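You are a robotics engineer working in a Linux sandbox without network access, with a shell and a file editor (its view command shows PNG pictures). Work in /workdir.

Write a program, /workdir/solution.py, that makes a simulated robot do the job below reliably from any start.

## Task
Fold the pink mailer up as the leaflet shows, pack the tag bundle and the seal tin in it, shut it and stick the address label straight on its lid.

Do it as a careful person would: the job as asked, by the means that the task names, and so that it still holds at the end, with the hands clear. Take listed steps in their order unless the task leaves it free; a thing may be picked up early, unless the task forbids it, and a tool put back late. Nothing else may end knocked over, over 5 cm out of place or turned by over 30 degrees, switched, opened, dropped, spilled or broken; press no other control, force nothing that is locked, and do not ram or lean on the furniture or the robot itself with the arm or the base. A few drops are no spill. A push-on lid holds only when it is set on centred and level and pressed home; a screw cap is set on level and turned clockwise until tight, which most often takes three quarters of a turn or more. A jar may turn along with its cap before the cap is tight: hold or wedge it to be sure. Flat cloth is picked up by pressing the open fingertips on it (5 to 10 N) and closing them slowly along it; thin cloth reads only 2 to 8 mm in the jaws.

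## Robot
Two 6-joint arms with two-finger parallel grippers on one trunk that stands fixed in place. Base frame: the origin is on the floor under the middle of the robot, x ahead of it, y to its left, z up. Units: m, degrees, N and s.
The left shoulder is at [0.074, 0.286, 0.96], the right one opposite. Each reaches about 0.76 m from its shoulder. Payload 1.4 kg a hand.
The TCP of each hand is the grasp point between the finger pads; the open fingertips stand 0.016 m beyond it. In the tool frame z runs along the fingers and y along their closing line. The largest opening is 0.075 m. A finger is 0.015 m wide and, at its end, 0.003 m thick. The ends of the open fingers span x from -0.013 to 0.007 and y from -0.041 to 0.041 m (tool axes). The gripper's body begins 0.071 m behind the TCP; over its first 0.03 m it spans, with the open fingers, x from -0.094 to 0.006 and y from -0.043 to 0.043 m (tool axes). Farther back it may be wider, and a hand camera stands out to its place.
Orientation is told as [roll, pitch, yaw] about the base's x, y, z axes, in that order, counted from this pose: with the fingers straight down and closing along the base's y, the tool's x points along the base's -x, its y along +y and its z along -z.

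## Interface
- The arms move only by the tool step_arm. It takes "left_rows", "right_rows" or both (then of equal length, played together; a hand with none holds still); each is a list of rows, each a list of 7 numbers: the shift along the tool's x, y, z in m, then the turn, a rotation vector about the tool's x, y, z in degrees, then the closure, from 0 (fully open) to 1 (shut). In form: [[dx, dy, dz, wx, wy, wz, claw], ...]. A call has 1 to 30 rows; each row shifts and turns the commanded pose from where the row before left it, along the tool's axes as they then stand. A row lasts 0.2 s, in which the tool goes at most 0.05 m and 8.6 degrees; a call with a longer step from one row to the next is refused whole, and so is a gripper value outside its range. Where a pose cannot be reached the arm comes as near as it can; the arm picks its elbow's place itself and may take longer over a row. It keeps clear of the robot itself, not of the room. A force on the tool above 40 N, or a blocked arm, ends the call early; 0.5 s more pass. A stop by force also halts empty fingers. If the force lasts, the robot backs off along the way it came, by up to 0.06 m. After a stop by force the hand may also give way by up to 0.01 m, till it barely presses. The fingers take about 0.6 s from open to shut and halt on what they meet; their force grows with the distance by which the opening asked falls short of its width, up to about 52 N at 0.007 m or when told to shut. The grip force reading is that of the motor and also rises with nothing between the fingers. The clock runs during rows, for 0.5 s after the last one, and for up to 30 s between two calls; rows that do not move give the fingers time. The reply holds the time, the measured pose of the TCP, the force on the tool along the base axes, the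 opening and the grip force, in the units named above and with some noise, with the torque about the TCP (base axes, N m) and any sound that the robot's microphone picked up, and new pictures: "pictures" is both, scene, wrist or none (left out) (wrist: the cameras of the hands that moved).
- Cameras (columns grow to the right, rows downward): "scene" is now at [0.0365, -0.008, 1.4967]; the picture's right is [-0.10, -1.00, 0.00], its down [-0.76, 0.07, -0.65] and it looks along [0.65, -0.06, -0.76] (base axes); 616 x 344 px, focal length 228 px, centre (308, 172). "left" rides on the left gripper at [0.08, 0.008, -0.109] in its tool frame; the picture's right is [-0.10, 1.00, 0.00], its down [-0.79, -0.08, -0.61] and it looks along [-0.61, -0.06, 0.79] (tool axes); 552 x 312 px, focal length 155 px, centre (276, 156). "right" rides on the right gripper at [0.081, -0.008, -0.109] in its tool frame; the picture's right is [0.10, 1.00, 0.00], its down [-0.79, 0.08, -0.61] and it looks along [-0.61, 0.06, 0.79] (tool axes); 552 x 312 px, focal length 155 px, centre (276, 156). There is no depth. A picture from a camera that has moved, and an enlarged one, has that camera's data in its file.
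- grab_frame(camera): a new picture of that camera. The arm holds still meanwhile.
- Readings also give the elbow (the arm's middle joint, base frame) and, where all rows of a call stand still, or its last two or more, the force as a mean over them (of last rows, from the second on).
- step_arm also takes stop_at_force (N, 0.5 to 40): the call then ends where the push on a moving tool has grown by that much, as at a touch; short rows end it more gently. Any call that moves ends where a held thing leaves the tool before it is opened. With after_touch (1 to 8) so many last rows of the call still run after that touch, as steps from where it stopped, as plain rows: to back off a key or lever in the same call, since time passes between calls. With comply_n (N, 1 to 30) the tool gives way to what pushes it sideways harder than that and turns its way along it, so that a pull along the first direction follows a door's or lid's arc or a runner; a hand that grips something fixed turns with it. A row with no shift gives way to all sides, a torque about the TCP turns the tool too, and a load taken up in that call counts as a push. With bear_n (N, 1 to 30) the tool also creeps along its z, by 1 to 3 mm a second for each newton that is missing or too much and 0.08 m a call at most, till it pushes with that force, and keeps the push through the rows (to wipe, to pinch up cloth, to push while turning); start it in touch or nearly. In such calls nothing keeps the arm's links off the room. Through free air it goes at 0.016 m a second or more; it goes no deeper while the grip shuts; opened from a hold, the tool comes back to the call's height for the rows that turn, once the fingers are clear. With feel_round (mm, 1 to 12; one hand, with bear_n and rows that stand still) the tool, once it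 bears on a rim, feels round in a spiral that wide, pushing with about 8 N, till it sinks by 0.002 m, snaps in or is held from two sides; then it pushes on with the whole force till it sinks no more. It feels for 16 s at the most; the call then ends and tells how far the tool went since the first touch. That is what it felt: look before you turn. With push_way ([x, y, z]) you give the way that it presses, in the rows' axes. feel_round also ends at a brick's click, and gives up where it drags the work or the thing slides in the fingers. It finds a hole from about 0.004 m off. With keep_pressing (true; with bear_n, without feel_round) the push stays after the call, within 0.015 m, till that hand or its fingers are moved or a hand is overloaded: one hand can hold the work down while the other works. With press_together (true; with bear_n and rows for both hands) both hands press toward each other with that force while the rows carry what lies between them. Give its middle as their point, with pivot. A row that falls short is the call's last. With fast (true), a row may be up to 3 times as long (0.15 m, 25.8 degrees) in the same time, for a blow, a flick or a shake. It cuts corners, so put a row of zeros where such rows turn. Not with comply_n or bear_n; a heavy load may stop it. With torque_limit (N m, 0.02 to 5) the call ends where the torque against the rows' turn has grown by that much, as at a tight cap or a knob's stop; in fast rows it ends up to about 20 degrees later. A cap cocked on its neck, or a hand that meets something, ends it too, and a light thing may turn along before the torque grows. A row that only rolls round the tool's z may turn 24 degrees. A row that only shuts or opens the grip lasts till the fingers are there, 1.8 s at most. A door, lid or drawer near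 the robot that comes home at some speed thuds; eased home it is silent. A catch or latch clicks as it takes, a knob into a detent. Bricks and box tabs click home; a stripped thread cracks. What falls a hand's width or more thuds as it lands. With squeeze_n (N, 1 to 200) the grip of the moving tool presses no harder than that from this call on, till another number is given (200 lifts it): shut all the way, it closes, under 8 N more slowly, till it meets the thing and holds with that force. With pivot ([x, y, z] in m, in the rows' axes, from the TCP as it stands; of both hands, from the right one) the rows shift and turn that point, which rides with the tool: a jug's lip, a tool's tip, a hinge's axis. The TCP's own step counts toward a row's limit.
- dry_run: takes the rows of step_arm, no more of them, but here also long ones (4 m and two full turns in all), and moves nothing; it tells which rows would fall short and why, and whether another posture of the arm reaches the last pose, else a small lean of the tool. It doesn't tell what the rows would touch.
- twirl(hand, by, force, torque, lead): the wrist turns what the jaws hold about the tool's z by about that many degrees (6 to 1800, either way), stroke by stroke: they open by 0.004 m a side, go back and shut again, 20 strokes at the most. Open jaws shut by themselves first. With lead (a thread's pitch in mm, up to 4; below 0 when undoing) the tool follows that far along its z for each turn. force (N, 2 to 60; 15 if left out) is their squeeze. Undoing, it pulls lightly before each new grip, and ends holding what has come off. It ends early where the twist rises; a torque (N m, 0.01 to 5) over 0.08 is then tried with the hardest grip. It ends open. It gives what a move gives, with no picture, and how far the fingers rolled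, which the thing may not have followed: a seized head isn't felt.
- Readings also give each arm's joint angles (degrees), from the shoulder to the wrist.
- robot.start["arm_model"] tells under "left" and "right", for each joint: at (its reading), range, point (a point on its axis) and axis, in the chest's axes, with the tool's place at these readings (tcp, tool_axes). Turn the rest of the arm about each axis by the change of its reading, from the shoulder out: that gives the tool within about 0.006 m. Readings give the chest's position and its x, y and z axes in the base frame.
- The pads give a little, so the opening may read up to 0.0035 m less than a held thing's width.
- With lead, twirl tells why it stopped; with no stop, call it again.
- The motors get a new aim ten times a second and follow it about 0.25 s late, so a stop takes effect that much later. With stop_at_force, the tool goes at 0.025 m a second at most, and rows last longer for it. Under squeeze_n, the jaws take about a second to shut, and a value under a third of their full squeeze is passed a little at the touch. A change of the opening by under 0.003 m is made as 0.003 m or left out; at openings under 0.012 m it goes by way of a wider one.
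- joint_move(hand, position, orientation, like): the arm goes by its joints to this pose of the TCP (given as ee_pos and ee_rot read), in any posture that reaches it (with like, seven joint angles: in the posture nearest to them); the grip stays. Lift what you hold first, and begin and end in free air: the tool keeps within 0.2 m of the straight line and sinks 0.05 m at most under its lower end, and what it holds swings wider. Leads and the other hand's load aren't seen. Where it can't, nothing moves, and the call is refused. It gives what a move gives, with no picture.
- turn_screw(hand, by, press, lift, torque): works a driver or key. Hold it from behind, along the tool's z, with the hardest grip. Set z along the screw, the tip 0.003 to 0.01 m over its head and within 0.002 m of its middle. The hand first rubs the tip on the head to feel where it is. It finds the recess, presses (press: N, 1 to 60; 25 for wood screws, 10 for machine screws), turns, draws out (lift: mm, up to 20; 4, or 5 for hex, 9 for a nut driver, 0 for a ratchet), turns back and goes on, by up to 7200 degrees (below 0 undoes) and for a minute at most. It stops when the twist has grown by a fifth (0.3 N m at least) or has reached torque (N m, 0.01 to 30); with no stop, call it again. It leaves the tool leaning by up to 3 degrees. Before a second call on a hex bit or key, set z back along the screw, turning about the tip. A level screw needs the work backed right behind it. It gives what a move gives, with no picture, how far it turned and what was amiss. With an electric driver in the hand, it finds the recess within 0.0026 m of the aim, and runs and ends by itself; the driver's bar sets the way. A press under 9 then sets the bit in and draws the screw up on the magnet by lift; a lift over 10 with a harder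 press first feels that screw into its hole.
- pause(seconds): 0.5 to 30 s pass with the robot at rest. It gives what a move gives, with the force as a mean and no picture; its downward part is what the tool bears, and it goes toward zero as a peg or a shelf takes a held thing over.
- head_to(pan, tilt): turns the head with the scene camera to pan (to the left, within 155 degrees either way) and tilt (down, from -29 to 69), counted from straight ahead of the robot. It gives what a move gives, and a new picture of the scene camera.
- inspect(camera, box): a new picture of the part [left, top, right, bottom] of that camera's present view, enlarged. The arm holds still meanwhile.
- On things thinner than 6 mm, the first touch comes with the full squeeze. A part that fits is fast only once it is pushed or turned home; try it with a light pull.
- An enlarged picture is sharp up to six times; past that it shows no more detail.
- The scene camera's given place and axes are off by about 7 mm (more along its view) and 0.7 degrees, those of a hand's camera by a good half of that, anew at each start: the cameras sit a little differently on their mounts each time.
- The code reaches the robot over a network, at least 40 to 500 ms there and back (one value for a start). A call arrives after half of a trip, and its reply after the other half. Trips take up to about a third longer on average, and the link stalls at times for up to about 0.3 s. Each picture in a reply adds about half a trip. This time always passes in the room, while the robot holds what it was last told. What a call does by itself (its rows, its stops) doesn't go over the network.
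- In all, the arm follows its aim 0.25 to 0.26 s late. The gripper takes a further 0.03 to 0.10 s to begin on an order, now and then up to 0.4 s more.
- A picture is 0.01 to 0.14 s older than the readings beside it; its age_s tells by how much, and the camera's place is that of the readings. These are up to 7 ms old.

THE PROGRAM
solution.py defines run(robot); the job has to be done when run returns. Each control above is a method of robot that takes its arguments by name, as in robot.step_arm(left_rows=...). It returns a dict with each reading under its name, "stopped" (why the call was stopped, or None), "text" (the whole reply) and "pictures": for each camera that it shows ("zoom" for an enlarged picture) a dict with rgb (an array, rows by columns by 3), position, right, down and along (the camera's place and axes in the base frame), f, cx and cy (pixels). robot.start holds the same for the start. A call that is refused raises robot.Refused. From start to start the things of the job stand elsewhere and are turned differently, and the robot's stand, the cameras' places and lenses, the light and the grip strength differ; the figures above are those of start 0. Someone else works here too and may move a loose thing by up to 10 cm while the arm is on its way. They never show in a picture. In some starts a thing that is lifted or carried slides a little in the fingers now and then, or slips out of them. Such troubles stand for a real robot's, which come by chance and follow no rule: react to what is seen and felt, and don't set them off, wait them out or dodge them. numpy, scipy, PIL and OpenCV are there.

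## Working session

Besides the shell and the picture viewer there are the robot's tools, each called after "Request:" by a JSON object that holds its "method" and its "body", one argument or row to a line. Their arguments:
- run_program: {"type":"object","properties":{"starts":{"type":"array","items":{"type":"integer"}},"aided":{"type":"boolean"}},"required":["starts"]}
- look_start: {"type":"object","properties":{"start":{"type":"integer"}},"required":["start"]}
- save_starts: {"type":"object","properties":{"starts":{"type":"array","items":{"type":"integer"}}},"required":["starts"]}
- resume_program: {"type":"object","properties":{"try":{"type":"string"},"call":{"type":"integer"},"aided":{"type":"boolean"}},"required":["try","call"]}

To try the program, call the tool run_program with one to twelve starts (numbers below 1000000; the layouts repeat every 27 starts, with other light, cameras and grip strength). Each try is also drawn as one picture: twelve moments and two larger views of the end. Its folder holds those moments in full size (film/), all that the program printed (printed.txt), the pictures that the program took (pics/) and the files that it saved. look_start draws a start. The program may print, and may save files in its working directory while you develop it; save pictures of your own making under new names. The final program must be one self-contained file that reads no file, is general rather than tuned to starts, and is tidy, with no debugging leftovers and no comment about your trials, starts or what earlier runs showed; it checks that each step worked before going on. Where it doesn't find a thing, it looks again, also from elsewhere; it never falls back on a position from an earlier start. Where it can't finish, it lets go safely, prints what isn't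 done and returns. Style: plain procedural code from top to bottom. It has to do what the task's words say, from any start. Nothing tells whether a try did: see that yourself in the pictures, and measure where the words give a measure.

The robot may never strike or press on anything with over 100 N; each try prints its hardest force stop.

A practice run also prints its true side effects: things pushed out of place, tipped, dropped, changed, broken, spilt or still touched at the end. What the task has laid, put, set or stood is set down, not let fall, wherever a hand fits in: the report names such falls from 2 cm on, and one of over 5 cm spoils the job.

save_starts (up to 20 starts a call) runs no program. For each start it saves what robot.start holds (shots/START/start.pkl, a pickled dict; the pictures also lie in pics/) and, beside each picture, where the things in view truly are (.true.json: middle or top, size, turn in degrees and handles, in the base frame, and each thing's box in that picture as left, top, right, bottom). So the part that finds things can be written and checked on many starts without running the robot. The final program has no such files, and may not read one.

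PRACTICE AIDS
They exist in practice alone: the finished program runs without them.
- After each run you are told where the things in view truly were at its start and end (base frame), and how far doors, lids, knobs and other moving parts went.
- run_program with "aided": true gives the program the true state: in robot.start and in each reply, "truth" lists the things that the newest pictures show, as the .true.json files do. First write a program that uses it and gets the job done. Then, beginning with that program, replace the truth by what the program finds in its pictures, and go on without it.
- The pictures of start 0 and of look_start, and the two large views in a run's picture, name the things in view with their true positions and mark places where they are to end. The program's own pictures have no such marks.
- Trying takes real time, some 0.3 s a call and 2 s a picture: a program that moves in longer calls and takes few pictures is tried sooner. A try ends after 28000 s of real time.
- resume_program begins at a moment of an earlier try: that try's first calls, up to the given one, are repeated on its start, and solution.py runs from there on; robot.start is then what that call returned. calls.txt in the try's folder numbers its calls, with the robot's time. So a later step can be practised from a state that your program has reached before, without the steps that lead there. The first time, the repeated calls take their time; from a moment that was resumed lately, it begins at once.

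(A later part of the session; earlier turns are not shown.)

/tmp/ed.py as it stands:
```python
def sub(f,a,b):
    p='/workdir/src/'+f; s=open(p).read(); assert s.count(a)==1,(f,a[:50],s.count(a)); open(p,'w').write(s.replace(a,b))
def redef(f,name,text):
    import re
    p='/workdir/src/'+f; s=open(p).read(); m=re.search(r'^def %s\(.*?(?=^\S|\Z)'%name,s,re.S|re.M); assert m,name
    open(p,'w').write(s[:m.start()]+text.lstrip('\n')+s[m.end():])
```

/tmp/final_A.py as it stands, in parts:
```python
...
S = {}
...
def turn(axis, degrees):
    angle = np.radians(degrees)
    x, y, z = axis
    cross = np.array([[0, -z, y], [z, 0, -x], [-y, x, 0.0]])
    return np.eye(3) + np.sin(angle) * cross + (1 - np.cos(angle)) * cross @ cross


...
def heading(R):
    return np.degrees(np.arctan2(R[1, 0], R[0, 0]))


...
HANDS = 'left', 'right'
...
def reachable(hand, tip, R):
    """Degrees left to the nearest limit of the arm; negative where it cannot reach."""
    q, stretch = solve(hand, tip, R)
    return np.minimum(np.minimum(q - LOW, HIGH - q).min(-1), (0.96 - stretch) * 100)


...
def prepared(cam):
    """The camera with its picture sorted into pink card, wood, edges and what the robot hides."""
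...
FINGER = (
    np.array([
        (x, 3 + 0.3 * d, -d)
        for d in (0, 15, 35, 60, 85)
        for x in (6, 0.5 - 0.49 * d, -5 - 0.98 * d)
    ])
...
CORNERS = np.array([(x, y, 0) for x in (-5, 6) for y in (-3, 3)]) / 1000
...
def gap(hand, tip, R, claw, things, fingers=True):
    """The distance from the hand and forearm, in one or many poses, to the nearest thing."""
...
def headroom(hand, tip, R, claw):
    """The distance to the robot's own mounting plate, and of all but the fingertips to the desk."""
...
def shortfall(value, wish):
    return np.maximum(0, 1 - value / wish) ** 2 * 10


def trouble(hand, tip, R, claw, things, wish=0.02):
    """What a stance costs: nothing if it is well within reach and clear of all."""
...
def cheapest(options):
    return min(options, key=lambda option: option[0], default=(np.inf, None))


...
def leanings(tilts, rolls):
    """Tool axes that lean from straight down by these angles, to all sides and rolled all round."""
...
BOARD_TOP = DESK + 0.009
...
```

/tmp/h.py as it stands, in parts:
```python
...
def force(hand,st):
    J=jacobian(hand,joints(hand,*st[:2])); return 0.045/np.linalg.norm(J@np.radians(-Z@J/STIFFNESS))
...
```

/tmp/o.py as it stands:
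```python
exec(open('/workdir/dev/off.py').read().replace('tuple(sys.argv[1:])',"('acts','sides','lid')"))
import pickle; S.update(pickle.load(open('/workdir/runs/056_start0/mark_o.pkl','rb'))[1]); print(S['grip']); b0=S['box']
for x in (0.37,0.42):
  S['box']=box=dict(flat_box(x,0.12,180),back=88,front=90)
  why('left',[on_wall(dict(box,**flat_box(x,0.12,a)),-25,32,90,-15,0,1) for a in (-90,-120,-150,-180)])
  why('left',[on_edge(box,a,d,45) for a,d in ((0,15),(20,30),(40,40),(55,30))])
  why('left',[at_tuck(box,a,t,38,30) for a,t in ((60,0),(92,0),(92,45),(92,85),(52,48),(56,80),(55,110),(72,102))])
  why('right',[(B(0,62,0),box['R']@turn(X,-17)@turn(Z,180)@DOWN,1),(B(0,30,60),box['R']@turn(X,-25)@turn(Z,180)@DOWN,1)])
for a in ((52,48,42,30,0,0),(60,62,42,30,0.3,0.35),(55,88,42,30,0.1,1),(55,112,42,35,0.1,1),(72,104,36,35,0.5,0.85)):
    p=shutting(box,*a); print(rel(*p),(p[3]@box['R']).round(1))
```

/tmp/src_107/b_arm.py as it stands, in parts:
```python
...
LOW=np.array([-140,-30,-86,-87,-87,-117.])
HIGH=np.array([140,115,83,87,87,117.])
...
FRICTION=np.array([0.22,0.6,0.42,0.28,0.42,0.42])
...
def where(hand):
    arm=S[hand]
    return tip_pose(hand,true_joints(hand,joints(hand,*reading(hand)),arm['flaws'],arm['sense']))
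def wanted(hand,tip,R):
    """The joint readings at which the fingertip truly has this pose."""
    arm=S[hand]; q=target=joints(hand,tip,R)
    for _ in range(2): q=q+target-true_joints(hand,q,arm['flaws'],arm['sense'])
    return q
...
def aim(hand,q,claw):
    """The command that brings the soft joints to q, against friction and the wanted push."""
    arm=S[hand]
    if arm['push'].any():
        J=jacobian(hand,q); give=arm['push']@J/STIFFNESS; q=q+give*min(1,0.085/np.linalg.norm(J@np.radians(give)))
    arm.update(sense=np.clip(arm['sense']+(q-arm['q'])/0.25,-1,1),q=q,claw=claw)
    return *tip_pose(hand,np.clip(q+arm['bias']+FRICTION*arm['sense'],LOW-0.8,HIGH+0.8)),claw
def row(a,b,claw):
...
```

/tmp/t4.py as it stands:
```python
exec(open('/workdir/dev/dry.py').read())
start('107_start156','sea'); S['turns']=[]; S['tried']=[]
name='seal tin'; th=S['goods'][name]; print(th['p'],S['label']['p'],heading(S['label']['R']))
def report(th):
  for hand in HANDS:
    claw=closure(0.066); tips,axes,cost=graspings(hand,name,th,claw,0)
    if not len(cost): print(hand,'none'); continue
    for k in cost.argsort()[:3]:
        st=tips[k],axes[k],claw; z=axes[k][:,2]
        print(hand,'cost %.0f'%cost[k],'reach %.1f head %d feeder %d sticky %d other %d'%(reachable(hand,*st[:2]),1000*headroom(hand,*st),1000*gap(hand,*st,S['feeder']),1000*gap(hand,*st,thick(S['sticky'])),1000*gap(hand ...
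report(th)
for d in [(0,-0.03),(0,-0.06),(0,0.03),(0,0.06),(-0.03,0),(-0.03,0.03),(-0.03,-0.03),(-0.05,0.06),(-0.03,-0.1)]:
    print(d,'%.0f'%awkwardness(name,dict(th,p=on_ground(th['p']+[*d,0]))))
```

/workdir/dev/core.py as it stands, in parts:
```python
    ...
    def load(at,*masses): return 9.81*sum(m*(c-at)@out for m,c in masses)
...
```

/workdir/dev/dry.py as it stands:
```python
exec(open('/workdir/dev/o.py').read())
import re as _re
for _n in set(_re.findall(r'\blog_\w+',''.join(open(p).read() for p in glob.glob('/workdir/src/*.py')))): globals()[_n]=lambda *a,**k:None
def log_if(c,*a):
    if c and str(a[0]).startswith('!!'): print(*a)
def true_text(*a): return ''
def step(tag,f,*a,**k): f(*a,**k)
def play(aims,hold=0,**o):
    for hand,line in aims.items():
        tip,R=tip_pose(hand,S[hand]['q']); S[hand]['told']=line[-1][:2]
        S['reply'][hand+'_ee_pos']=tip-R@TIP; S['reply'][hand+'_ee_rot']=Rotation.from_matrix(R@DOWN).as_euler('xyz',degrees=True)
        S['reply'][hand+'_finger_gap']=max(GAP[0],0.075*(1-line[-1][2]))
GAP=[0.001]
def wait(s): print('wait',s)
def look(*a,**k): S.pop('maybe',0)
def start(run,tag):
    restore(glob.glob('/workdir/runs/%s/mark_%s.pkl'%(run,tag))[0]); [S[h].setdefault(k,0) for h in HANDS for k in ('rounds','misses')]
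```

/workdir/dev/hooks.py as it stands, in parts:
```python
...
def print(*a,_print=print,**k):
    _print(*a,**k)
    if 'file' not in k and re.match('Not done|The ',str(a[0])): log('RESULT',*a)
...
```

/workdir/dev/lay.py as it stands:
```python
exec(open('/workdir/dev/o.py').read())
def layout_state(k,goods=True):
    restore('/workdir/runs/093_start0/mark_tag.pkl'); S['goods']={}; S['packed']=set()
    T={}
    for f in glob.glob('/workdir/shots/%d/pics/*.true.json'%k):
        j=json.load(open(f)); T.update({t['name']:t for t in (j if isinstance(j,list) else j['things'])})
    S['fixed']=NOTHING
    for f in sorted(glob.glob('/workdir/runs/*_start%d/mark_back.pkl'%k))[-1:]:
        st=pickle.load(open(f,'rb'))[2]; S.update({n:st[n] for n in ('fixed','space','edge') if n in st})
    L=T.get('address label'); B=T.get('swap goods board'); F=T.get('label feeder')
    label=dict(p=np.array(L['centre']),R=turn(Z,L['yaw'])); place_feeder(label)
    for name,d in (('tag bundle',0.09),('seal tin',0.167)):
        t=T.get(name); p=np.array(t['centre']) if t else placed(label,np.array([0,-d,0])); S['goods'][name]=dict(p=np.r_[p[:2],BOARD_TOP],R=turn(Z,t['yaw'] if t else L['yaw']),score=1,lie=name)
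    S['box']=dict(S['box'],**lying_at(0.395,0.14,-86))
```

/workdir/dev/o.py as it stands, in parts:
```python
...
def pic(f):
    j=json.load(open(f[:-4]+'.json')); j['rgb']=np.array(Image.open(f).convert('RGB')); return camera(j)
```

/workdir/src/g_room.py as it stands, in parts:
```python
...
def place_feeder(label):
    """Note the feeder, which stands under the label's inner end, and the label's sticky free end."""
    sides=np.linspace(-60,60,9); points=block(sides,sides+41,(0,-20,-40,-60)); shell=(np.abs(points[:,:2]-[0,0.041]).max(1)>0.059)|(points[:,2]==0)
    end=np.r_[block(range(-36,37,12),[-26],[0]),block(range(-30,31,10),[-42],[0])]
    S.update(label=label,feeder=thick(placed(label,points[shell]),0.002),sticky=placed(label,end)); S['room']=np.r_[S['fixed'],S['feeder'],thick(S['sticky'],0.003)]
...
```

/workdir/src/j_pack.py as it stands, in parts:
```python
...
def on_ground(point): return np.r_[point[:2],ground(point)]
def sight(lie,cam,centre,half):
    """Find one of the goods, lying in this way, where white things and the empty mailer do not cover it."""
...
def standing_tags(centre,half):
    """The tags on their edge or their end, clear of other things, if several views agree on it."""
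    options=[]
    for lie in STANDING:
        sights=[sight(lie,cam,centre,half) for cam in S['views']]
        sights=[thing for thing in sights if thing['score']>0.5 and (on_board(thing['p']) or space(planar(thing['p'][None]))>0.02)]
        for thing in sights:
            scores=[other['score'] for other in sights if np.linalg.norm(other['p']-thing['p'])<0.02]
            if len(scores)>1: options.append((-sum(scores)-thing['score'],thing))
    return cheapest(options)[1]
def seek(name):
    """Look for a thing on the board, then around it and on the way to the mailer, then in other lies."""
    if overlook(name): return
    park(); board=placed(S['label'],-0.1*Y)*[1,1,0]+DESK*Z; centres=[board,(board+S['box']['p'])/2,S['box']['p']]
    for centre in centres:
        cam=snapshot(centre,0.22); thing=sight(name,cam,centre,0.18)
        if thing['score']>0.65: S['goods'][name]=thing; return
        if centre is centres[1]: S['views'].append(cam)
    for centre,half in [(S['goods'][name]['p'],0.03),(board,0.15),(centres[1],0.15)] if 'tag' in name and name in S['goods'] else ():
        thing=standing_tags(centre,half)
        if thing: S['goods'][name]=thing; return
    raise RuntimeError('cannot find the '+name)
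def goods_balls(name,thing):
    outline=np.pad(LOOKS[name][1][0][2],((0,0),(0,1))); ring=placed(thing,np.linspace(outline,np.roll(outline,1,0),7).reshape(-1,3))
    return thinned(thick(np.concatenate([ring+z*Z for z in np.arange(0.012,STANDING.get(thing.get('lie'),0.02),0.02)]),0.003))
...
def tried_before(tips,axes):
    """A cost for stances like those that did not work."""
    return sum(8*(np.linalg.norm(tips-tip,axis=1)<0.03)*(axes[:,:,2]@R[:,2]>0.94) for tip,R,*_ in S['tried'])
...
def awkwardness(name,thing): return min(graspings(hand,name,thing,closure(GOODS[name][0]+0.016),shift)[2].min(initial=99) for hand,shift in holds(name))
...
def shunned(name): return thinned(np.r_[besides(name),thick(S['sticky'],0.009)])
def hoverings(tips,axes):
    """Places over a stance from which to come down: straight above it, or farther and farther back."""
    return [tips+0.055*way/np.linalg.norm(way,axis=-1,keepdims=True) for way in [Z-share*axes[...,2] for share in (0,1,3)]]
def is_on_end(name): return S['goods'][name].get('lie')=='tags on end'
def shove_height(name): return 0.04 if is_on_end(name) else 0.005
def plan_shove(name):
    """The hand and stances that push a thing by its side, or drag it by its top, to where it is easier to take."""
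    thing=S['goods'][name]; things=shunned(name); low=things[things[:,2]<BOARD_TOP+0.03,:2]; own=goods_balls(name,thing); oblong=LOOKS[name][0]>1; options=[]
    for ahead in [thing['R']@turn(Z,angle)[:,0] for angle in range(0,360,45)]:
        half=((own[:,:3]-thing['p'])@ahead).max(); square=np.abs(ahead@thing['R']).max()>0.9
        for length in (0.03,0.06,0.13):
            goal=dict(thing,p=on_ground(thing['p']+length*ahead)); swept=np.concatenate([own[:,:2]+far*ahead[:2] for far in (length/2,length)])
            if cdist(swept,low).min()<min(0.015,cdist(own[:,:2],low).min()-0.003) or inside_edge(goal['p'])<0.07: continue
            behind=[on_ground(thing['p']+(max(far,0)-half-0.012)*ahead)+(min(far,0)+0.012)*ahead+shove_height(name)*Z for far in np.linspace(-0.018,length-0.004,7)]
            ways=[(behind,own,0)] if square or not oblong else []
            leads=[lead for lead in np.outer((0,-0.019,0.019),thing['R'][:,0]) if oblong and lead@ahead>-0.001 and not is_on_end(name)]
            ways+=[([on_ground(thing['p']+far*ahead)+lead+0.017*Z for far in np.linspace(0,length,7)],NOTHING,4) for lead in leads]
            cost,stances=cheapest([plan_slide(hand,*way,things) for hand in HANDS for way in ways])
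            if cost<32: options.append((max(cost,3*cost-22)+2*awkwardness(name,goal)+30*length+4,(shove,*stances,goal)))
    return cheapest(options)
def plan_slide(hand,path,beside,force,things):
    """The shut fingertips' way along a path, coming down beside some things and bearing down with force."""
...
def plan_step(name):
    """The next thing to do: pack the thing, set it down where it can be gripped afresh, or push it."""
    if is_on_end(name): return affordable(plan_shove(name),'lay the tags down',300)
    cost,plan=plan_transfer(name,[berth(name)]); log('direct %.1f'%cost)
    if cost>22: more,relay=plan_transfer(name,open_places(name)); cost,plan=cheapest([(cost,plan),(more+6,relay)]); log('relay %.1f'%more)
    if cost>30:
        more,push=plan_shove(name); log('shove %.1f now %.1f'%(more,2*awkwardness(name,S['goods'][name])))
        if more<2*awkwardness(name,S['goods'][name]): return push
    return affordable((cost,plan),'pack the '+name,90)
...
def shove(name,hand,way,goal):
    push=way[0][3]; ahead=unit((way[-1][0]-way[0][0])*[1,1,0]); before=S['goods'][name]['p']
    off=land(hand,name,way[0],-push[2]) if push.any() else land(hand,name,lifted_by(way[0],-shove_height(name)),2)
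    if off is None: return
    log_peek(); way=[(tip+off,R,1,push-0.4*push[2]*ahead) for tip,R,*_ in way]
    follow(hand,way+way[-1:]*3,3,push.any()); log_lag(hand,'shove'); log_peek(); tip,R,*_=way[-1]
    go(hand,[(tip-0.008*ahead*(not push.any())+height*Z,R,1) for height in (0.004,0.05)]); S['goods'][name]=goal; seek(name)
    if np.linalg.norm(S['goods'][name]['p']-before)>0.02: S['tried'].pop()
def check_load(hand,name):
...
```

```bash
cd /workdir; cat > /tmp/t6.py <<'E'
exec(open('/tmp/t4.py').read().split("report(th)\nfor d")[0])
d=pickle.load(open('/workdir/runs/107_start156/sight592.pkl','rb')); place_feeder(d['label']); th=S['goods'][name]=dict(d['thing'],lie=name,p=on_ground(d['thing']['p']))
def table(name,angles):
  thing=S['goods'][name]; things=shunned(name); own=goods_balls(name,thing)
  for a in angles:
    ahead=turn(Z,a)[:,0]; half=((own[:,:3]-thing['p'])@ahead).max()
    for length in (0.03,0.06,0.13):
        goal=dict(thing,p=on_ground(thing['p']+length*ahead))
        behind=[on_ground(thing['p']+(max(far,0)-half-0.012)*ahead)+(min(far,0)+0.012)*ahead+0.005*Z for far in np.linspace(-0.018,length-0.004,7)]
        cost,pl=cheapest([plan_slide(hand,behind,own,0,things) for hand in HANDS])
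        if pl is None: continue
        hand,way=pl; z=way[0][1][:,2]
        print(a,length,hand,'cost %.0f awk %.0f'%(cost,awkwardness(name,goal)),'reach',min(int(reachable(hand,*w[:2])) for w in way),'head',min(int(1000*headroom(hand,*w[:3])) for w in way),'gap',[int(1000*gap(hand,*w[:3],things)) for w in way[::3]],'own %d'%(1000*gap(hand,*way[0][:3],own+[0,0,0.005,0])),'lean %d dir %d'%(np.degrees(np.arccos(-z[2])),np.degrees(np.arctan2(z[1],z[0]))))
table(name,range(-135,136,22))
print('finer')
STANCES=leanings((0,13,26,39,46,52,58,65),18)
table(name,[-90,-70,-50,90,110,130])
E
python3 /tmp/t6.py
```

```text
[ 0.691 -0.053  0.759] [ 0.542 -0.105  0.834] 111.49999999999999
-135 0.03 left cost 105 awk 36 reach 10 head 14 gap [-33, -22, -26] own 5 lean 65 dir -21
-135 0.06 left cost 105 awk 30 reach 10 head 14 gap [-33, -22, -26] own 5 lean 65 dir -21
-135 0.13 left cost 105 awk 38 reach 10 head 14 gap [-33, -27, -26] own 5 lean 65 dir -21
-113 0.03 left cost 73 awk 26 reach 7 head 24 gap [-26, -20, -22] own 9 lean 51 dir -19
-113 0.06 left cost 73 awk 20 reach 5 head 24 gap [-26, -19, -17] own 9 lean 51 dir -19
-113 0.13 right cost 92 awk 14 reach 3 head 37 gap [5, -17, -18] own -2 lean 51 dir 27
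-91 0.03 right cost 35 awk 24 reach 12 head 37 gap [-5, -3, -10] own 4 lean 51 dir 27
-91 0.06 right cost 47 awk 18 reach 12 head 37 gap [-5, -9, -15] own 4 lean 51 dir 27
-91 0.13 right cost 52 awk 5 reach 6 head 25 gap [-15, -5, -14] own 3 lean 51 dir 27
-69 0.03 right cost 14 awk 26 reach 6 head 21 gap [1, 0, 0] own 6 lean 51 dir -3
-69 0.06 right cost 22 awk 34 reach 6 head 21 gap [1, 0, -6] own 6 lean 51 dir -3
-69 0.13 right cost 27 awk 99 reach 10 head 29 gap [-1, -4, 5] own 3 lean 51 dir 43
-47 0.03 right cost 28 awk 99 reach 9 head 21 gap [-10, -4, 0] own 9 lean 51 dir -3
-47 0.06 right cost 37 awk 99 reach 9 head 38 gap [-14, -2, 5] own 9 lean 51 dir -3
-47 0.13 right cost 66 awk 99 reach 9 head -5 gap [-17, -16, 4] own 8 lean 65 dir 27
-25 0.03 right cost 38 awk 99 reach 18 head 15 gap [-9, -14, -13] own 7 lean 51 dir 11
-25 0.06 right cost 45 awk 99 reach 7 head 15 gap [-9, -12, -16] own 7 lean 51 dir 11
-3 0.03 right cost 45 awk 99 reach 14 head 36 gap [-16, -10, -1] own 13 lean 51 dir 11
-3 0.06 right cost 59 awk 99 reach 3 head 36 gap [-22, -17, 2] own 11 lean 51 dir 43
19 0.03 right cost 48 awk 99 reach 12 head 38 gap [-18, -14, -11] own 9 lean 51 dir 27
19 0.06 right cost 72 awk 99 reach 7 head 33 gap [-25, -26, -6] own 14 lean 51 dir 11
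41 0.03 right cost 38 awk 99 reach 9 head 2 gap [-4, -2, 5] own 9 lean 51 dir 43
41 0.06 right cost 61 awk 99 reach 3 head 36 gap [-23, -17, 2] own 13 lean 51 dir 43
63 0.03 right cost 17 awk 99 reach 3 head 21 gap [-2, -3, 0] own 10 lean 51 dir 43
63 0.06 right cost 44 awk 99 reach 10 head 16 gap [-8, -12, -15] own 6 lean 51 dir 27
63 0.13 left cost 110 awk 99 reach 14 head 8 gap [-30, -31, -32] own 4 lean 65 dir -34
85 0.03 right cost 16 awk 99 reach 4 head 21 gap [-3, -3, 0] own 8 lean 51 dir 43
85 0.06 right cost 34 awk 99 reach 4 head 38 gap [-8, -3, 5] own 7 lean 51 dir -3
85 0.13 right cost 62 awk 99 reach 5 head 6 gap [-15, -19, 4] own 8 lean 65 dir 15
107 0.03 right cost 18 awk 54 reach 3 head 49 gap [1, 0, -2] own 9 lean 39 dir 9
107 0.06 right cost 21 awk 68 reach 18 head 38 gap [-4, -5, -1] own 6 lean 51 dir 43
107 0.13 right cost 23 awk 23 reach 9 head 29 gap [-4, -1, -6] own 6 lean 51 dir 43
129 0.03 right cost 33 awk 49 reach 16 head 37 gap [-5, -2, -10] own 5 lean 51 dir 11
129 0.06 right cost 38 awk 21 reach 10 head 38 gap [4, -5, -6] own 1 lean 51 dir 43
129 0.13 right cost 49 awk 7 reach 4 head 19 gap [11, -16, -8] own 4 lean 51 dir 27
finer
-90 0.03 right cost 34 awk 23 reach 12 head 37 gap [-5, -3, -10] own 4 lean 51 dir 27
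-90 0.06 right cost 46 awk 18 reach 12 head 37 gap [-5, -9, -15] own 4 lean 51 dir 27
-90 0.13 right cost 52 awk 5 reach 6 head 25 gap [-15, -5, -13] own 3 lean 51 dir 27
-70 0.03 right cost 13 awk 26 reach 6 head 21 gap [1, 0, 0] own 6 lean 51 dir -3
-70 0.06 right cost 18 awk 33 reach 8 head 49 gap [3, 0, 0] own 4 lean 45 dir 38
-70 0.13 right cost 17 awk 99 reach 3 head 40 gap [3, 0, 8] own 4 lean 45 dir 38
-50 0.03 right cost 12 awk 99 reach 5 head 20 gap [5, 0, 2] own 8 lean 45 dir 4
-50 0.06 right cost 24 awk 99 reach 3 head 21 gap [-8, 0, 0] own 8 lean 51 dir -3
-50 0.13 right cost 41 awk 99 reach 3 head 23 gap [-10, -16, 5] own 9 lean 51 dir 27
90 0.03 right cost 9 awk 99 reach 7 head 18 gap [4, 1, 4] own 9 lean 45 dir 38
90 0.06 right cost 24 awk 99 reach 3 head 22 gap [-8, 0, 0] own 8 lean 51 dir 43
90 0.13 right cost 58 awk 89 reach 3 head 27 gap [-22, -15, 6] own 8 lean 57 dir 48
110 0.03 right cost 8 awk 53 reach 3 head 18 gap [11, 4, 2] own 11 lean 45 dir 38
110 0.06 right cost 17 awk 65 reach 9 head 48 gap [2, -1, -1] own 5 lean 45 dir 4
110 0.13 right cost 24 awk 17 reach 8 head 36 gap [1, -8, -1] own 7 lean 45 dir 4
130 0.03 right cost 33 awk 49 reach 15 head 37 gap [-5, -2, -10] own 4 lean 51 dir 11
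130 0.06 right cost 42 awk 21 reach 9 head 38 gap [5, -5, -6] own 1 lean 51 dir 43
130 0.13 right cost 47 awk 8 reach 4 head 19 gap [11, -15, -8] own 4 lean 51 dir 27
```

```bash
cd /workdir; grep -n "^\[39[0-3]\]\|^\[389\]" -A3 runs/107_start156/raw.txt | cut -c1-250 | head -30; cat > /tmp/e3.py <<'E'
exec(open('/workdir/dev/ed.py').read())
sub('j_pack.py',"for ahead in [thing['R']@turn(Z,angle)[:,0] for angle in range(0,360,45)]:","for ahead in [(thing if oblong else S['label'])['R']@turn(Z,angle)[:,0] for angle in np.arange(0,360,45 if oblong else 22.5)]:")
redef('j_pack.py','plan_slide','''
SLIDERS=np.r_[STANCES,leanings((33,45),24)]
def plan_slide(hand,path,beside,force,things):
    """The shut fingertips' way along a path, coming down beside some things and bearing down with force."""
    lowest=(CORNERS@SLIDERS[:,2].T).min(0); tips=np.array(path)[:,None]-lowest[:,None]*Z
    # Only steep fingers meet a top with their pads, which grip it.
    steep=(SLIDERS[:,2,2]<-0.75)&((np.r_[FINGER[6:9],FINGER[6:9]*[1,-1,1]]@SLIDERS[:,2].T).min(0)>lowest+0.01)
    fine=(reachable(hand,np.r_[tips,tips[:1]+0.025*Z],SLIDERS)>3).all(0)&(steep|(not force)); tips,axes=tips[:,fine],SLIDERS[fine]
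    if not fine.any(): return np.inf,None
    above=np.min([trouble(hand,row,axes,1,things,0.016) for row in hoverings(tips[0],axes)],0)
    cost=np.max([above]+[trouble(hand,row,axes,1,things,0.016) for row in (tips[0]+0.022*Z,*tips[::3],tips[-1]+0.05*Z)],0)+1+axes[:,2,2]
    cost+=3*shortfall(gap(hand,tips[0],axes,1,beside+[0,0,0.005,0]),0.009)+tried_before(tips[0],axes)/2; k=cost.argmin()
    return cost[k],(hand,[(tip,axes[k],1,-force*Z) for tip in tips[:,k]])
''')
E
python3 /tmp/e3.py; (python3 dev/pk.py 21 24 > /tmp/o0 & python3 dev/pk.py 4 26 > /tmp/o1; wait); cat /tmp/o0 /tmp/o1
```

```text
389:[389] F [0, 9] step_arm []
390:[390] F [0, 10] step_arm []
391:[391] F [0, 18] step_arm []
392:[392] F [2, 15] step_arm []
393:[393] F [0, 5] step_arm ['stops so far: 1, the hardest at 68 N', 'stopped in row 4 (right hand): the force on the tool passed its limit at 68 N (the readings are from after the stop); the commanded pose is now the me']
394-[394] F [2, 5] step_arm ['stops so far: 1, the hardest at 68 N']
395-[395] F [2, 1] step_arm ['stops so far: 1, the hardest at 68 N']
396-[396] F [8, 3] step_arm ['stops so far: 1, the hardest at 68 N']
layout 21
  tag [645. -75.] 109    direct 125.9;    relay inf;    shove 94.1 now 118.6; F0 -> shove right [635. -47.] r6 h25 g-1 lean51 4s
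  tag [635. -47.] 109    direct 81.3;    relay inf;    shove 42.8 now 70.5; F4 -> shove right [625. -18.] r20 h69 g0 lean39 6s
  tag [625. -18.] 109    direct 33.5;    relay inf;    shove 21.8 now 26.5; F4 -> shove left [599.  -5.] r5 h65 g14 lean32 7s
  tag [599.  -5.] 109    direct 18.2;    pack the tag bundle cost 18.2; -> transfer left [393. 175.] r17 h45 g5 lean37 0s
  sea [718. -50.] 109    direct inf;    relay inf;    shove 129.3 now 198.0; F0 -> shove right [676.  73.] r10 h38 g4 lean51 4s
  sea [676.  73.] 109    direct 81.1;    relay inf;    shove 55.7 now 73.2; F0 -> shove right [666. 101.] r12 h28 g5 lean51 12s
  sea [666. 101.] 109    direct 42.1;    relay inf;    shove 61.5 now 35.5;    pack the seal tin cost 42.1; -> transfer left [397. 114.] r6 h36 g-1 lean37 16s
layout 24
  tag [ 670. -143.] 163    direct 33.1;    relay 22.7;    pack the tag bundle cost 28.7; -> transfer right [540. -80.] r12 h28 g7 lean45 2s
  tag [540. -80.] 25    direct 3.1;    pack the tag bundle cost 3.1; -> transfer right [393. 175.] r62 h52 g42 lean29 0s
  sea [693. -69.] 163    direct 44.2;    relay 37.7;    shove 21.8 now 34.2; F0 -> shove right [684. -98.] r17 h15 g11 lean65 8s
  sea [684. -98.] 163    direct 17.6;    pack the seal tin cost 17.6; -> transfer right [397. 114.] r12 h23 g9 lean45 0s
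layout 4
  tag [ 636. -149.] 81    direct 63.5;    relay 34.5;    shove 8.5 now 31.3; F4 -> shove right [ 627. -208.] r23 h67 g22 lean32 7s
  tag [ 627. -208.] 81    direct 13.8;    pack the tag bundle cost 13.8; -> transfer right [393. 175.] r22 h26 g12 lean45 0s
  sea [ 712. -161.] 81    direct 44.2;    relay 37.7;    shove 31.1 now 34.2; F0 -> shove right [ 694. -137.] r10 h22 g54 lean51 9s
  sea [ 694. -137.] 81    direct 32.7;    relay 26.6;    shove 33.8 now 24.9;    pack the seal tin cost 32.6; -> transfer right [ 510. -410.] r11 h26 g4 lean45 10s
  sea [ 510. -410.] -14    direct 4.4;    pack the seal tin cost 4.4; -> transfer right [397. 114.] r67 h51 g127 lean22 0s
layout 26
  tag [ 648. -276.] 87    direct 97.6;    relay 85.0;    shove 52.8 now 81.4; F4 -> shove right [ 646. -306.] r32 h69 g3 lean39 7s
  tag [ 646. -306.] 87    direct 72.9;    relay 43.0;    shove 38.3 now 40.4; F4 -> shove right [ 640. -436.] r39 h64 g6 lean32 7s
  tag [ 640. -436.] 87    direct 50.4;    relay 30.4;    shove 8.0 now 27.1; F4 -> shove right [ 510. -429.] r13 h63 g42 lean25 11s
  tag [ 510. -429.] 87    direct 3.9;    pack the tag bundle cost 3.9; -> transfer right [393. 175.] r14 h52 g61 lean30 0s
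  sea [ 725. -280.] 87    direct 44.2;    relay 37.7;    shove 32.0 now 34.2; F0 -> shove right [ 712. -307.] r10 h48 g15 lean45 9s
  sea [ 712. -307.] 87    direct 27.9;    relay 22.2;    pack the seal tin cost 27.9; -> transfer right [397. 114.] r16 h29 g11 lean45 1s
```

```bash
cd /workdir; grep -n "^def follow" -A14 src/*.py | cut -c1-250; grep -n "^\[38[1-9]\]\|^\[39[0-4]\]" runs/107_start156/log.txt | cut -c1-200; ls runs/107_start156/ | grep "v3[89]"; awk '$1>=386 && $1<=395' runs/107_start156/calls.txt
```

```text
src/h_acts.py:222:def follow(hand,way,most,sliding=False):
src/h_acts.py-223-    """Go through the stances two at a time, pushing toward where the fingertip should be."""
src/h_acts.py-224-    more=np.zeros(3)
src/h_acts.py-225-    for k in range(0,len(way),2):
src/h_acts.py-226-        go(hand,[(*stance[:3],stance[3]+more) for stance in way[k:k+2]],step=0.01); J=jacobian(hand,S[hand]['q']); behind=lag(hand)*[1,1,not sliding]
src/h_acts.py-227-        more=more+0.7*np.linalg.solve(np.radians(J/STIFFNESS@J.T)+0.002*np.eye(3),behind); more*=min(1,most/np.linalg.norm(more))
144:[385]   sight tag bundle [634. -91. 774.] 20 0.45 (array([645., -75., 768.]), 109.0, 0)
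145:[389] touch right -9
146:[389] land [-0. -0.  0.] [ 0.  0. -0.]
147:[393]   stopped: stopped in row 4 (right hand): the force on the tool passed its limit at 68 N (the reading
148:[393] STOP []
149:[393] SNAG pack the tag bundle : the arms were stopped: stopped in row 4 (right hand): the force on the tool passed its limit at 68 N (the readings are from after the stop); the commanded pose is 
v380_025_sight.jpg
v380_026_sight.jpg
v380_027_sight.jpg
v385_028_sight.jpg
386 989.6 s step_arm
387 990.8 s step_arm
388 993.0 s step_arm
389 994.5 s step_arm
390 996.0 s step_arm
391 997.8 s step_arm
392 999.7 s step_arm
393 1001.1 s step_arm
394 1001.9 s step_arm
395 1003.6 s step_arm
```

```bash
cd /workdir; cat > /tmp/e4.py <<'E'
exec(open('/workdir/dev/ed.py').read())
sub('b_arm.py','def wanted(hand,tip,R):','''def unstretched(q):
    """These joint angles with the elbow kept a little bent: a straight arm is hard and misreads the force."""
    return q+max(0,-63-q[2])*np.array([0,-0.49,1,-0.51,0,0])
def wanted(hand,tip,R):''')
sub('b_arm.py',"""arm['flaws'],arm['sense'])
    return q
""","""arm['flaws'],arm['sense'])
    return unstretched(q)
""")
sub('b_arm.py',"np.clip(q+arm['bias']+FRICTION*arm['sense'],LOW-0.8,HIGH+0.8)","np.clip(unstretched(q+arm['bias'])+FRICTION*arm['sense'],LOW-0.8,HIGH+0.8)")
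E
python3 /tmp/e4.py; python3 dev/b.py once=0 peek=0; python3 dev/names.py; cat > /tmp/t7.py <<'E'
exec(open('/workdir/dev/dry.py').read())
exec(open('/workdir/dev/lay.py').read())
layout_state(7); S['tried']=[]; S['turns']=[]
# on-edge search over the stored views
S['views']=[prepared(pic('/workdir/runs/109_start169/pics/%s.png'%f)) for f in '524_right 528_right 532_right 520_zoom'.split()]
for c,h in ((S['goods']['tag bundle']['p'],0.03),(S['goods']['tag bundle']['p'],0.15)):
    t0=time.time(); t=standing_tags(c,h); print(t and (t['lie'],t['p'],heading(t['R']),t['score']),time.time()-t0)
S['goods']['tag bundle']=t
a,hand,*plan=plan_step('tag bundle'); print(a.__name__,hand,plan[-1])
S['goods']['tag bundle']=dict(t,lie='tags on end')
a,hand,*plan=plan_step('tag bundle'); print(a.__name__,hand,plan[0][0][0],plan[0][-1][0],plan[-1])
layout_state(1); S['goods']['tag bundle'].update(p=np.array([0.508,-0.219,BOARD_TOP]),R=turn(Z,38))
for k in range(3):
    a,hand,*plan=plan_step('tag bundle'); print(a.__name__,hand,plan[-1]['p'],plan[0][0][3] if a is shove else ''); S['goods']['tag bundle']=plan[-1]
    if a is transfer: break
E
python3 /tmp/t7.py
```

```text
unused ['_', 'os', 'panel_points', 'sys']
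('tags on end', array([ 0.507, -0.148,  0.759]), np.float64(-4.5), np.float32(0.59515196)) 1.5989928245544434
('tags on edge', array([ 0.524, -0.149,  0.759]), np.float64(0.0), np.float32(0.7682397)) 1.7332687377929688
direct 21.5
pack the tag bundle cost 21.5
transfer left {'p': array([0.393, 0.175, 0.752]), 'R': array([[ 0.998, -0.07 ,  0.   ],
       [ 0.07 ,  0.998,  0.   ],
       [ 0.   ,  0.   ,  1.   ]])}
lay the tags down cost 12.5
shove right [ 0.468 -0.149  0.802] [ 0.612 -0.149  0.793] {'p': array([ 0.654, -0.149,  0.75 ]), 'R': array([[1., 0., 0.],
       [0., 1., 0.],
       [0., 0., 1.]]), 'score': np.float32(0.7682397), 'lie': 'tags on end'}
direct 113.2
relay 110.1
shove 14.8 now 108.5
shove right [ 0.492 -0.348  0.759] [-0. -0. -4.]
direct 3.1
pack the tag bundle cost 3.1
transfer right [0.393 0.175 0.752] 
```

```bash
cd /workdir; cat > /tmp/e5.py <<'E'
exec(open('/workdir/dev/ed.py').read())
sub('j_pack.py',"return 0.04 if is_on_end","return 0.033 if is_on_end")
sub('j_pack.py',"for length in (0.03,0.06,0.13):","for length in (0.03,0.06,0.13)[is_on_end(name):]:")
sub('j_pack.py',"            if cost<32: options.append((max(cost,3*cost-22)+2*awkwardness(name,goal)+30*length+4,","            steady=15*(is_on_end(name) and abs(ahead@thing['R'][:,1])<0.9)\n            if cost<32: options.append((max(cost,3*cost-22)+2*awkwardness(name,goal)+30*length+steady+4,")
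sub('j_pack.py',"if np.linalg.norm(other['p']-thing['p'])<0.02]","if np.linalg.norm(other['p']-thing['p'])<0.03]")
sub('j_pack.py',"[(S['goods'][name]['p'],0.03),(board,0.15)","[(S['goods'][name]['p'],0.045),(board,0.15)")
E
python3 /tmp/e5.py; sed -i 's/,0.03),(S/,0.045),(S/' /tmp/t7.py; python3 /tmp/t7.py | cut -c1-150 | head -9;  python3 dev/b.py once=0 peek=0; python3 dev/names.py; cat src/k_shut.py
```

```text
('tags on end', array([ 0.511, -0.146,  0.759]), np.float64(7.0), np.float32(0.67265576)) 1.5576906204223633
('tags on edge', array([ 0.524, -0.149,  0.759]), np.float64(0.0), np.float32(0.7682397)) 1.6599829196929932
direct 21.5
pack the tag bundle cost 21.5
transfer left {'p': array([0.393, 0.175, 0.752]), 'R': array([[ 0.998, -0.07 ,  0.   ],
       [ 0.07 ,  0.998,  0.   ],
       [ 0.   ,  0.   ,  1.   ]])}
lay the tags down cost 27.5
shove right [ 0.468 -0.149  0.794] [ 0.612 -0.149  0.785] {'p': array([ 0.654, -0.149,  0.75 ]), 'R': array([[1., 0., 0.],
unused ['_', 'os', 'panel_points', 'sys']
#= Shutting the lid
def set_wing(hand): set_flap(hand+' wing',80,88,fold_flap,[hand+' wing','lid'])
def turn_round(): bring_to(station(0.39,0.13,176),0.02,8)
def across(box,lean):
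    """Tool axes that close across the lid's creases, leaning toward the front by this angle."""
    return box['R']@turn(X,lean)@turn(Z,180)@DOWN
def within_reach(box,tip,lean,asides):
    """The shut right hand across the mailer, leaning sideways by the first of these angles that its reach allows."""
    stances=[(tip,turn(box['R'][:,1],aside)@across(box,lean),1) for aside in asides]
    return affordable(cheapest([(worst('right',[stance],S['room'])+k/2,stance) for k,stance in enumerate(stances)]),'steady the mailer',9)
def on_edge(box,lid,tuck,depth,lean,side):
    """The flank of a finger against the tuck flap's free edge, depth mm from the fingertip."""
    R=across(box,lean)
    return spot(dict(box,lid=lid,tuck=tuck),'tuck',0,277.3)+R@[2,side*(3+0.3*depth),depth]/1000,R,1
def on_tuck(box,lid,tuck,lean,force):
    """The fingertips pushing on the tuck flap's outer face."""
    state=dict(box,lid=lid,tuck=tuck); R=across(box,lean); normal=frames(state)['tuck'][0][:,2]
    return spot(state,'tuck',0,258)-normal*((normal@R@CORNERS.T).max()+CARD/2),R,1,force*normal
def lowering(box):
    """The left hand's way that takes the lid half way down, by the tuck flap's edge."""
    stations=((-30,12),(-15,12),(0,15),(10,25),(20,32),(40,40),(55,35))
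    return [on_edge(box,lid,box['tuck'],depth,45,-1) for lid,depth in stations if lid>min(box['lid'],50)-24]
def blame_wings():
    S['wings in doubt']=True; S['maybe']=[dict(S['box'],lid=angle) for angle in (0,20)]; S['box'].update({hand+' wing':80 for hand in HANDS})
    raise RuntimeError('a wing kept the lid up')
def crease_lid():
    """Take the lid down, hold it there, and bend the tuck flap over the front wall."""
    for hand in HANDS if S.pop('wings in doubt',False) else (): set_wing(hand)
    turn_round(); box=S['box']; way=lowering(box); hover('left',way[0],0.02); go('left',way,step=0.008,hold=2); log_lag('left','lid')
    if lag('left')[2]<-0.012: blame_wings()
    S['box']=dict(box,lid=55); look('lid',others=[box]); box=S['box']; S['maybe']=[dict(box)]
    if box['lid']<40: raise RuntimeError('the finger missed the lid')
    hold('right',within_reach(box,spot(box,'base',0,12,60),-25,(0,8,16,24)),8,0.06); log_peek()
    if lag('right')[2]<-0.005: blame_wings()
    box.update(lid=92,tuck=0); go('left',[lifted_by(on_tuck(box,92,0,30,0),0.015)]); settle('left')
    go('left',[on_tuck(box,92,tuck,30,4) for tuck in (5,25,45,65,88)],step=0.008,hold=2); lean_in('left'); wait(5); log_peek()
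    go('left',[on_tuck(box,92,tuck,30,0) for tuck in (65,45,25)]); back_off('left',0.09); back_off('right',0.08); box.update(lid=55,tuck=31)
def stop_behind():
    """Set the right hand down behind the back wall, so that the mailer cannot slide or tip."""
    box=S['box']; near,far=(spot(box,'base',0,y,1) for y in (55,70)); R=within_reach(box,near,-17,(-11,-6,0,8,16))[1]
    hover('right',(far,R,1)); go('right',[(far,R,1),(near,R,1)]+[(near,R,1,-force*Z) for force in (2,4,6,8)],step=0.005)
def curling(box):
    stations=((60,50,-20),(58,75,-10),(54,95,3),(52,108,12)); first=on_edge(box,box['lid'],box['tuck'],15,np.interp(box['tuck'],[31,75],[-25,-10]),1)
    return [first]+[(*on_edge(box,lid,tuck,15,lean,1),box['R']@[0,3,-0.6]) for lid,tuck,lean in stations if tuck>box['tuck']+10]
def curl_tuck():
    """Push the tuck flap's edge toward the lid's hinge, until its crease is well set."""
    box=S['box']; way=curling(box); tip,R,_=way[0]; ahead=box['R'][:,1]
    travel('left',(tip-0.018*ahead+0.01*Z,R,1)); go('left',(tip-0.006*ahead,R,1)); settle('left'); stop_behind()
    go('left',way[1:],step=0.008,hold=2); log_lag('left','curl'); log_peek(); wait(5)
    go('left',[on_edge(box,55,tuck,15,15,1) for tuck in (80,55,45)]); back_off('left'); back_off('right',0.08); box.update(lid=55,tuck=62)
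def tuck_point(lid,tuck,along): return 56*direction(0)+[0,58.5]+109.6*direction(lid+90)+along*direction(lid+tuck+90)+direction(lid+tuck)
def astride(box,lid,lower,push,before=32):
    """Open jaws with one fingertip on the lid, so far before its end, and the other at this (y, z) in mm."""
    upper=[56,58.5]+(109.6-before)*direction(lid+90)+direction(lid); span=upper-lower
    return spot(box,'base',0,*(upper+lower)/2),across(box,np.degrees(np.arctan2(span[1],span[0]))),closure(np.linalg.norm(span)/1000),box['R']@[0,*push]
def tucking(box):
    """The jaws close on the lid's end to keep the tuck flap bent, take it down and press it home."""
    stations=((box['lid']-3,box['tuck'],36,18,(0,0)),(48,95,40,24,(1.5,0)),(47,114,40,35,(2.5,0)),(54,114,40,36,(2.5,-0.5)),(62,113,37,36,(2,-1)),(70,107,28,32,(1.5,-1)))
    way=[astride(box,lid,tuck_point(lid,tuck,along),push,before) for lid,tuck,along,before,push in stations]
    ending=[astride(box,lid,np.array([-70,z]),(0,-force)) for lid,z,force in ((74,63,1),(82,48,2),(90,38,4),(90,38,8))]
    # A lid that stays this low has its flap inside already, and only needs a firmer push.
    return way+ending if box['lid']<72 else [way[-1][:2]+(0,),*ending,(*ending[-1][:3],-16*Z)]
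def tuck_in():
    box=S['box']; way=tucking(box); travel('left',drawn_back(way[0],0.04)); go('left',way[0]); settle('left'); stop_behind()
    for stance in way[1:]: go('left',stance,step=0.006,hold=1); log_lag('left','tuck'); log_peek()
    back_off('left',0.07); back_off('right',0.08); S['maybe']=[dict(box)]; box.update(lid=90,tuck=89)
def shut_lid():
    if S['box']['tuck']<50 and S['box']['lid']<72: curl_tuck(); park(); look('lid','tuck')
    tuck_in()
def shut_up():
    for hand in HANDS: step('w'+hand,set_wing,hand)
    step('lid',insist,'crease the lid',lambda:bent('tuck',18)() and S['box']['lid']>40,crease_lid,moved=['lid','tuck'])
    step('curl',insist,'tuck the lid in',bent('lid',83),shut_lid,moved=['lid','tuck'])
```

```bash
cd /workdir; cat > /tmp/t8.py <<'E'
exec(open('/workdir/dev/dry.py').read())
start('105_start134','tag'); ims=[]; last=None
for f in sorted(glob.glob('/workdir/runs/105_start134/sight*.pkl')):
    d=pickle.load(open(f,'rb')); T={t['name']:t for t in d['truth']}.get('tag bundle') if isinstance(d['truth'],list) else d['truth'].get('tag bundle')
    if not T or T['centre'][2]<0.78: continue
    cam=prepared(d['cam']); S['box']=d['box']; place_feeder(d['label']); c=np.array(T['centre'])
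    r=[sight(lie,cam,c,0.045) for lie in ('tag bundle',*STANDING)]
    print(f[-12:],np.round(c,3),T['yaw'],[('%.2f'%t['score'],((t['p']-c)[:2]*1000).round().tolist(),round(heading(t['R']))) for t in r])
    if len(ims)>11: break
    ims.append(0)
E
python3 /tmp/t8.py
```

```text
sight423.pkl [ 0.65  -0.31   0.797] 178.0 [('0.40', [0.0, -12.0], 162), ('0.71', [-15.0, -1.0], 153), ('0.67', [-12.0, -1.0], 148)]
sight427.pkl [ 0.65  -0.31   0.797] 178.0 [('0.59', [3.0, 2.0], 170), ('0.74', [-18.0, 7.0], 163), ('0.68', [-2.0, 1.0], 168)]
sight431.pkl [ 0.65  -0.31   0.797] 178.0 [('0.65', [-9.0, 3.0], 22), ('0.64', [15.0, 12.0], -3), ('0.70', [-6.0, 2.0], -2)]
sight433.pkl [ 0.65  -0.31   0.797] 178.0 [('0.42', [12.0, -13.0], 168), ('0.79', [-7.0, 1.0], 154), ('0.77', [-24.0, 9.0], 154)]
sight434.pkl [ 0.65  -0.31   0.797] 178.0 [('0.43', [6.0, -9.0], 149), ('0.79', [-7.0, 1.0], 154), ('0.77', [-24.0, 9.0], 154)]
sight435.pkl [ 0.65  -0.31   0.797] 178.0 [('0.15', [-39.0, 58.0], 2), ('0.17', [-66.0, 62.0], -4), ('0.13', [-73.0, 69.0], 27)]
sight438.pkl [ 0.65  -0.31   0.797] 178.0 [('0.00', [-82.0, -82.0], -9), ('0.00', [-82.0, -82.0], -9), ('0.00', [-82.0, -82.0], -9)]
sight439.pkl [ 0.65  -0.31   0.797] 178.0 [('0.47', [4.0, -7.0], 152), ('0.77', [-7.0, 1.0], 154), ('0.75', [-24.0, 9.0], 154)]
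sight442.pkl [ 0.65  -0.31   0.797] 178.0 [('0.40', [1.0, -3.0], 142), ('0.64', [-23.0, 5.0], 163), ('0.61', [-23.0, 4.0], 166)]
sight446.pkl [ 0.65  -0.31   0.797] 178.0 [('0.49', [1.0, -9.0], 152), ('0.83', [-9.0, -1.0], 157), ('0.78', [-24.0, 5.0], 157)]
sight449.pkl [ 0.65  -0.31   0.797] 178.0 [('0.85', [-12.0, 5.0], 64), ('0.59', [-4.0, 26.0], 81), ('0.60', [-13.0, -4.0], 151)]
sight454.pkl [ 0.65  -0.31   0.797] 65.0 [('0.57', [-15.0, 6.0], 168), ('0.76', [7.0, -2.0], 162), ('0.69', [-18.0, 4.0], 167)]
sight467.pkl [ 0.65  -0.31   0.797] 178.0 [('0.39', [2.0, -3.0], 144), ('0.71', [-14.0, 0.0], 153), ('0.68', [-11.0, -1.0], 150)]
```

```bash
cd /workdir; sed -i "s/is_on_end/is_standing/g; s/.get('lie')=='tags on end'/['lie'] in STANDING/; s/(0.03,0.06,0.13)\[is_standing(name):\]/(0.03,0.06,0.13)/" src/j_pack.py
cat > /tmp/e6.py <<'E'
exec(open('/workdir/dev/ed.py').read())
sub('j_pack.py','''"""The next thing to do: pack the thing, set it down where it can be gripped afresh, or push it."""''','''"""The next thing to do: tip the thing flat, pack it, set it down to grip it afresh, or push it."""''')
sub('j_pack.py',"S['goods'][name]=goal; seek(name)\n","S['goods'][name]=dict(goal,lie=name); seek(name)\n")
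E
python3 /tmp/e6.py; python3 /tmp/t7.py | cut -c1-150 | head -9;  python3 dev/b.py once=0 peek=0; python3 dev/names.py; grep -n "'lie'\|lie=" src/j_pack.py | cut -c1-200; cat dev/b.py; grep -n "def step" -A16 dev/hooks.py | cut -c1-220
```

```text
('tags on end', array([ 0.511, -0.146,  0.759]), np.float64(7.0), np.float32(0.67265576)) 1.595677375793457
('tags on edge', array([ 0.524, -0.149,  0.759]), np.float64(0.0), np.float32(0.7682397)) 1.789945125579834
lay the tags down cost 23.5
shove right {'p': array([ 0.464, -0.149,  0.759]), 'R': array([[1., 0., 0.],
       [0., 1., 0.],
       [0., 0., 1.]]), 'score': np.float32(0.7682397), 'lie': 'tags on edge'}
lay the tags down cost 27.5
shove right [ 0.468 -0.149  0.794] [ 0.612 -0.149  0.785] {'p': array([ 0.654, -0.149,  0.75 ]), 'R': array([[1., 0., 0.],
       [0., 1., 0.],
unused ['_', 'os', 'panel_points', 'sys']
23:    return dict(thing,p=on_ground(centre),lie=lie)
72:    return thinned(thick(np.concatenate([ring+z*Z for z in np.arange(0.012,STANDING.get(thing.get('lie'),0.02),0.02)]),0.003))
119:def is_standing(name): return S['goods'][name]['lie'] in STANDING
165:    arrive(); cam=seen_by(hand); before=S['goods'][name]; thing=sight(before['lie'],cam,before['p'],0.12); seen=thing['score']>(0.6 if before['lie'] in STANDING else 0.75)
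184:    go(hand,[(tip-0.008*ahead*(not push.any())+height*Z,R,1) for height in (0.004,0.05)]); S['goods'][name]=dict(goal,lie=name); seek(name)
199:    travel(hand,lifted_by(placing,0.09),0.05); go(hand,lifted_by(placing,0.07)); settle(hand,2); goal=dict(goal,lie=check_load(hand,name))
200:    ajar=closure(0.027 if goal['lie'] in STANDING else GOODS[name][0]+0.007)
217:    box=S['box']; cam=snapshot(box['p'],0.12); last=S['goods'].get(name); lies={name,last['lie']} if last and is_inside(last['p']) else {name}
import sys,base64,pickle,glob,zlib,numpy as np
src=''.join(open(p).read() for p in sorted(glob.glob('/workdir/src/*.py')))+open('/workdir/dev/hooks.py').read()
for a in sys.argv[1:]:
    if a.endswith('.pkl'):
        n,tag,st=pickle.load(open(a,'rb')); print(a.split('/')[1],'resume at call',n); st['head']={k:st['head'][k] for k in ('p','R','f','centre')}
        st['packed']=set(st['packed']); st.setdefault('goods',{})
        for h in ('left','right'): st[h].pop('lens',0); st[h].setdefault('load',None)
        src+='BLOBS.append(%r)\n'%base64.b64encode(zlib.compress(pickle.dumps((n,tag,st))))
    elif a.endswith('.py'): src+=open(a).read()
    else: k,v=a.split('='); src+='DEV[%r]=%r\n'%(k,int(v) if v.isdigit() else v)
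open('/workdir/solution.py','w').write(src); compile(src,'solution.py','exec')
81:def step(tag,action,*a,**k):
82-    if DEV['skip']:
83-        if DEV['skip']!=tag: return
84-        DEV['skip']=None
85-    st={k:v for k,v in S.items() if k not in('robot','reply')}; st['reply']={k:v for k,v in S['reply'].items() if k not in ('pictures','truth')}
86-    pickle.dump((DEV['n'],tag,st),open('mark_%s.pkl'%tag,'wb')); log('#### %s  t=%.0f real=%.0f'%(tag,S['reply'].get('t',0),time.time()-DEV['t']))
87-    if DEV['stop']==tag: raise KeyboardInterrupt
88-    action(*a,**k)
89-_run=run
90-def print(*a,_print=print,**k):
91-    _print(*a,**k)
92-    if 'file' not in k and re.match('Not done|The ',str(a[0])): log('RESULT',*a)
93-def run(robot):
94-    robot=Counted(robot)
95-    if BLOBS:
96-        import zlib
97-        DEV['n'],DEV['skip'],st=min((pickle.loads(zlib.decompress(base64.b64decode(b))) for b in BLOBS),key=lambda b:abs(b[2]['reply'].get('t',0)-robot.start.get('t',0))+sum(np.abs(np.subtract(b[2]['reply'][h+'_joint 
```

```bash
cd /workdir; sed -i "s/if k not in('robot','reply')}/if k not in('robot','reply','views')}/" dev/hooks.py; python3 dev/b.py once=0 peek=0; rm -rf /tmp/src_110; cp -r src /tmp/src_110; df -h /workdir | tail -1
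```

```text
/dev/vda        252G   32G   50G  40% /
```

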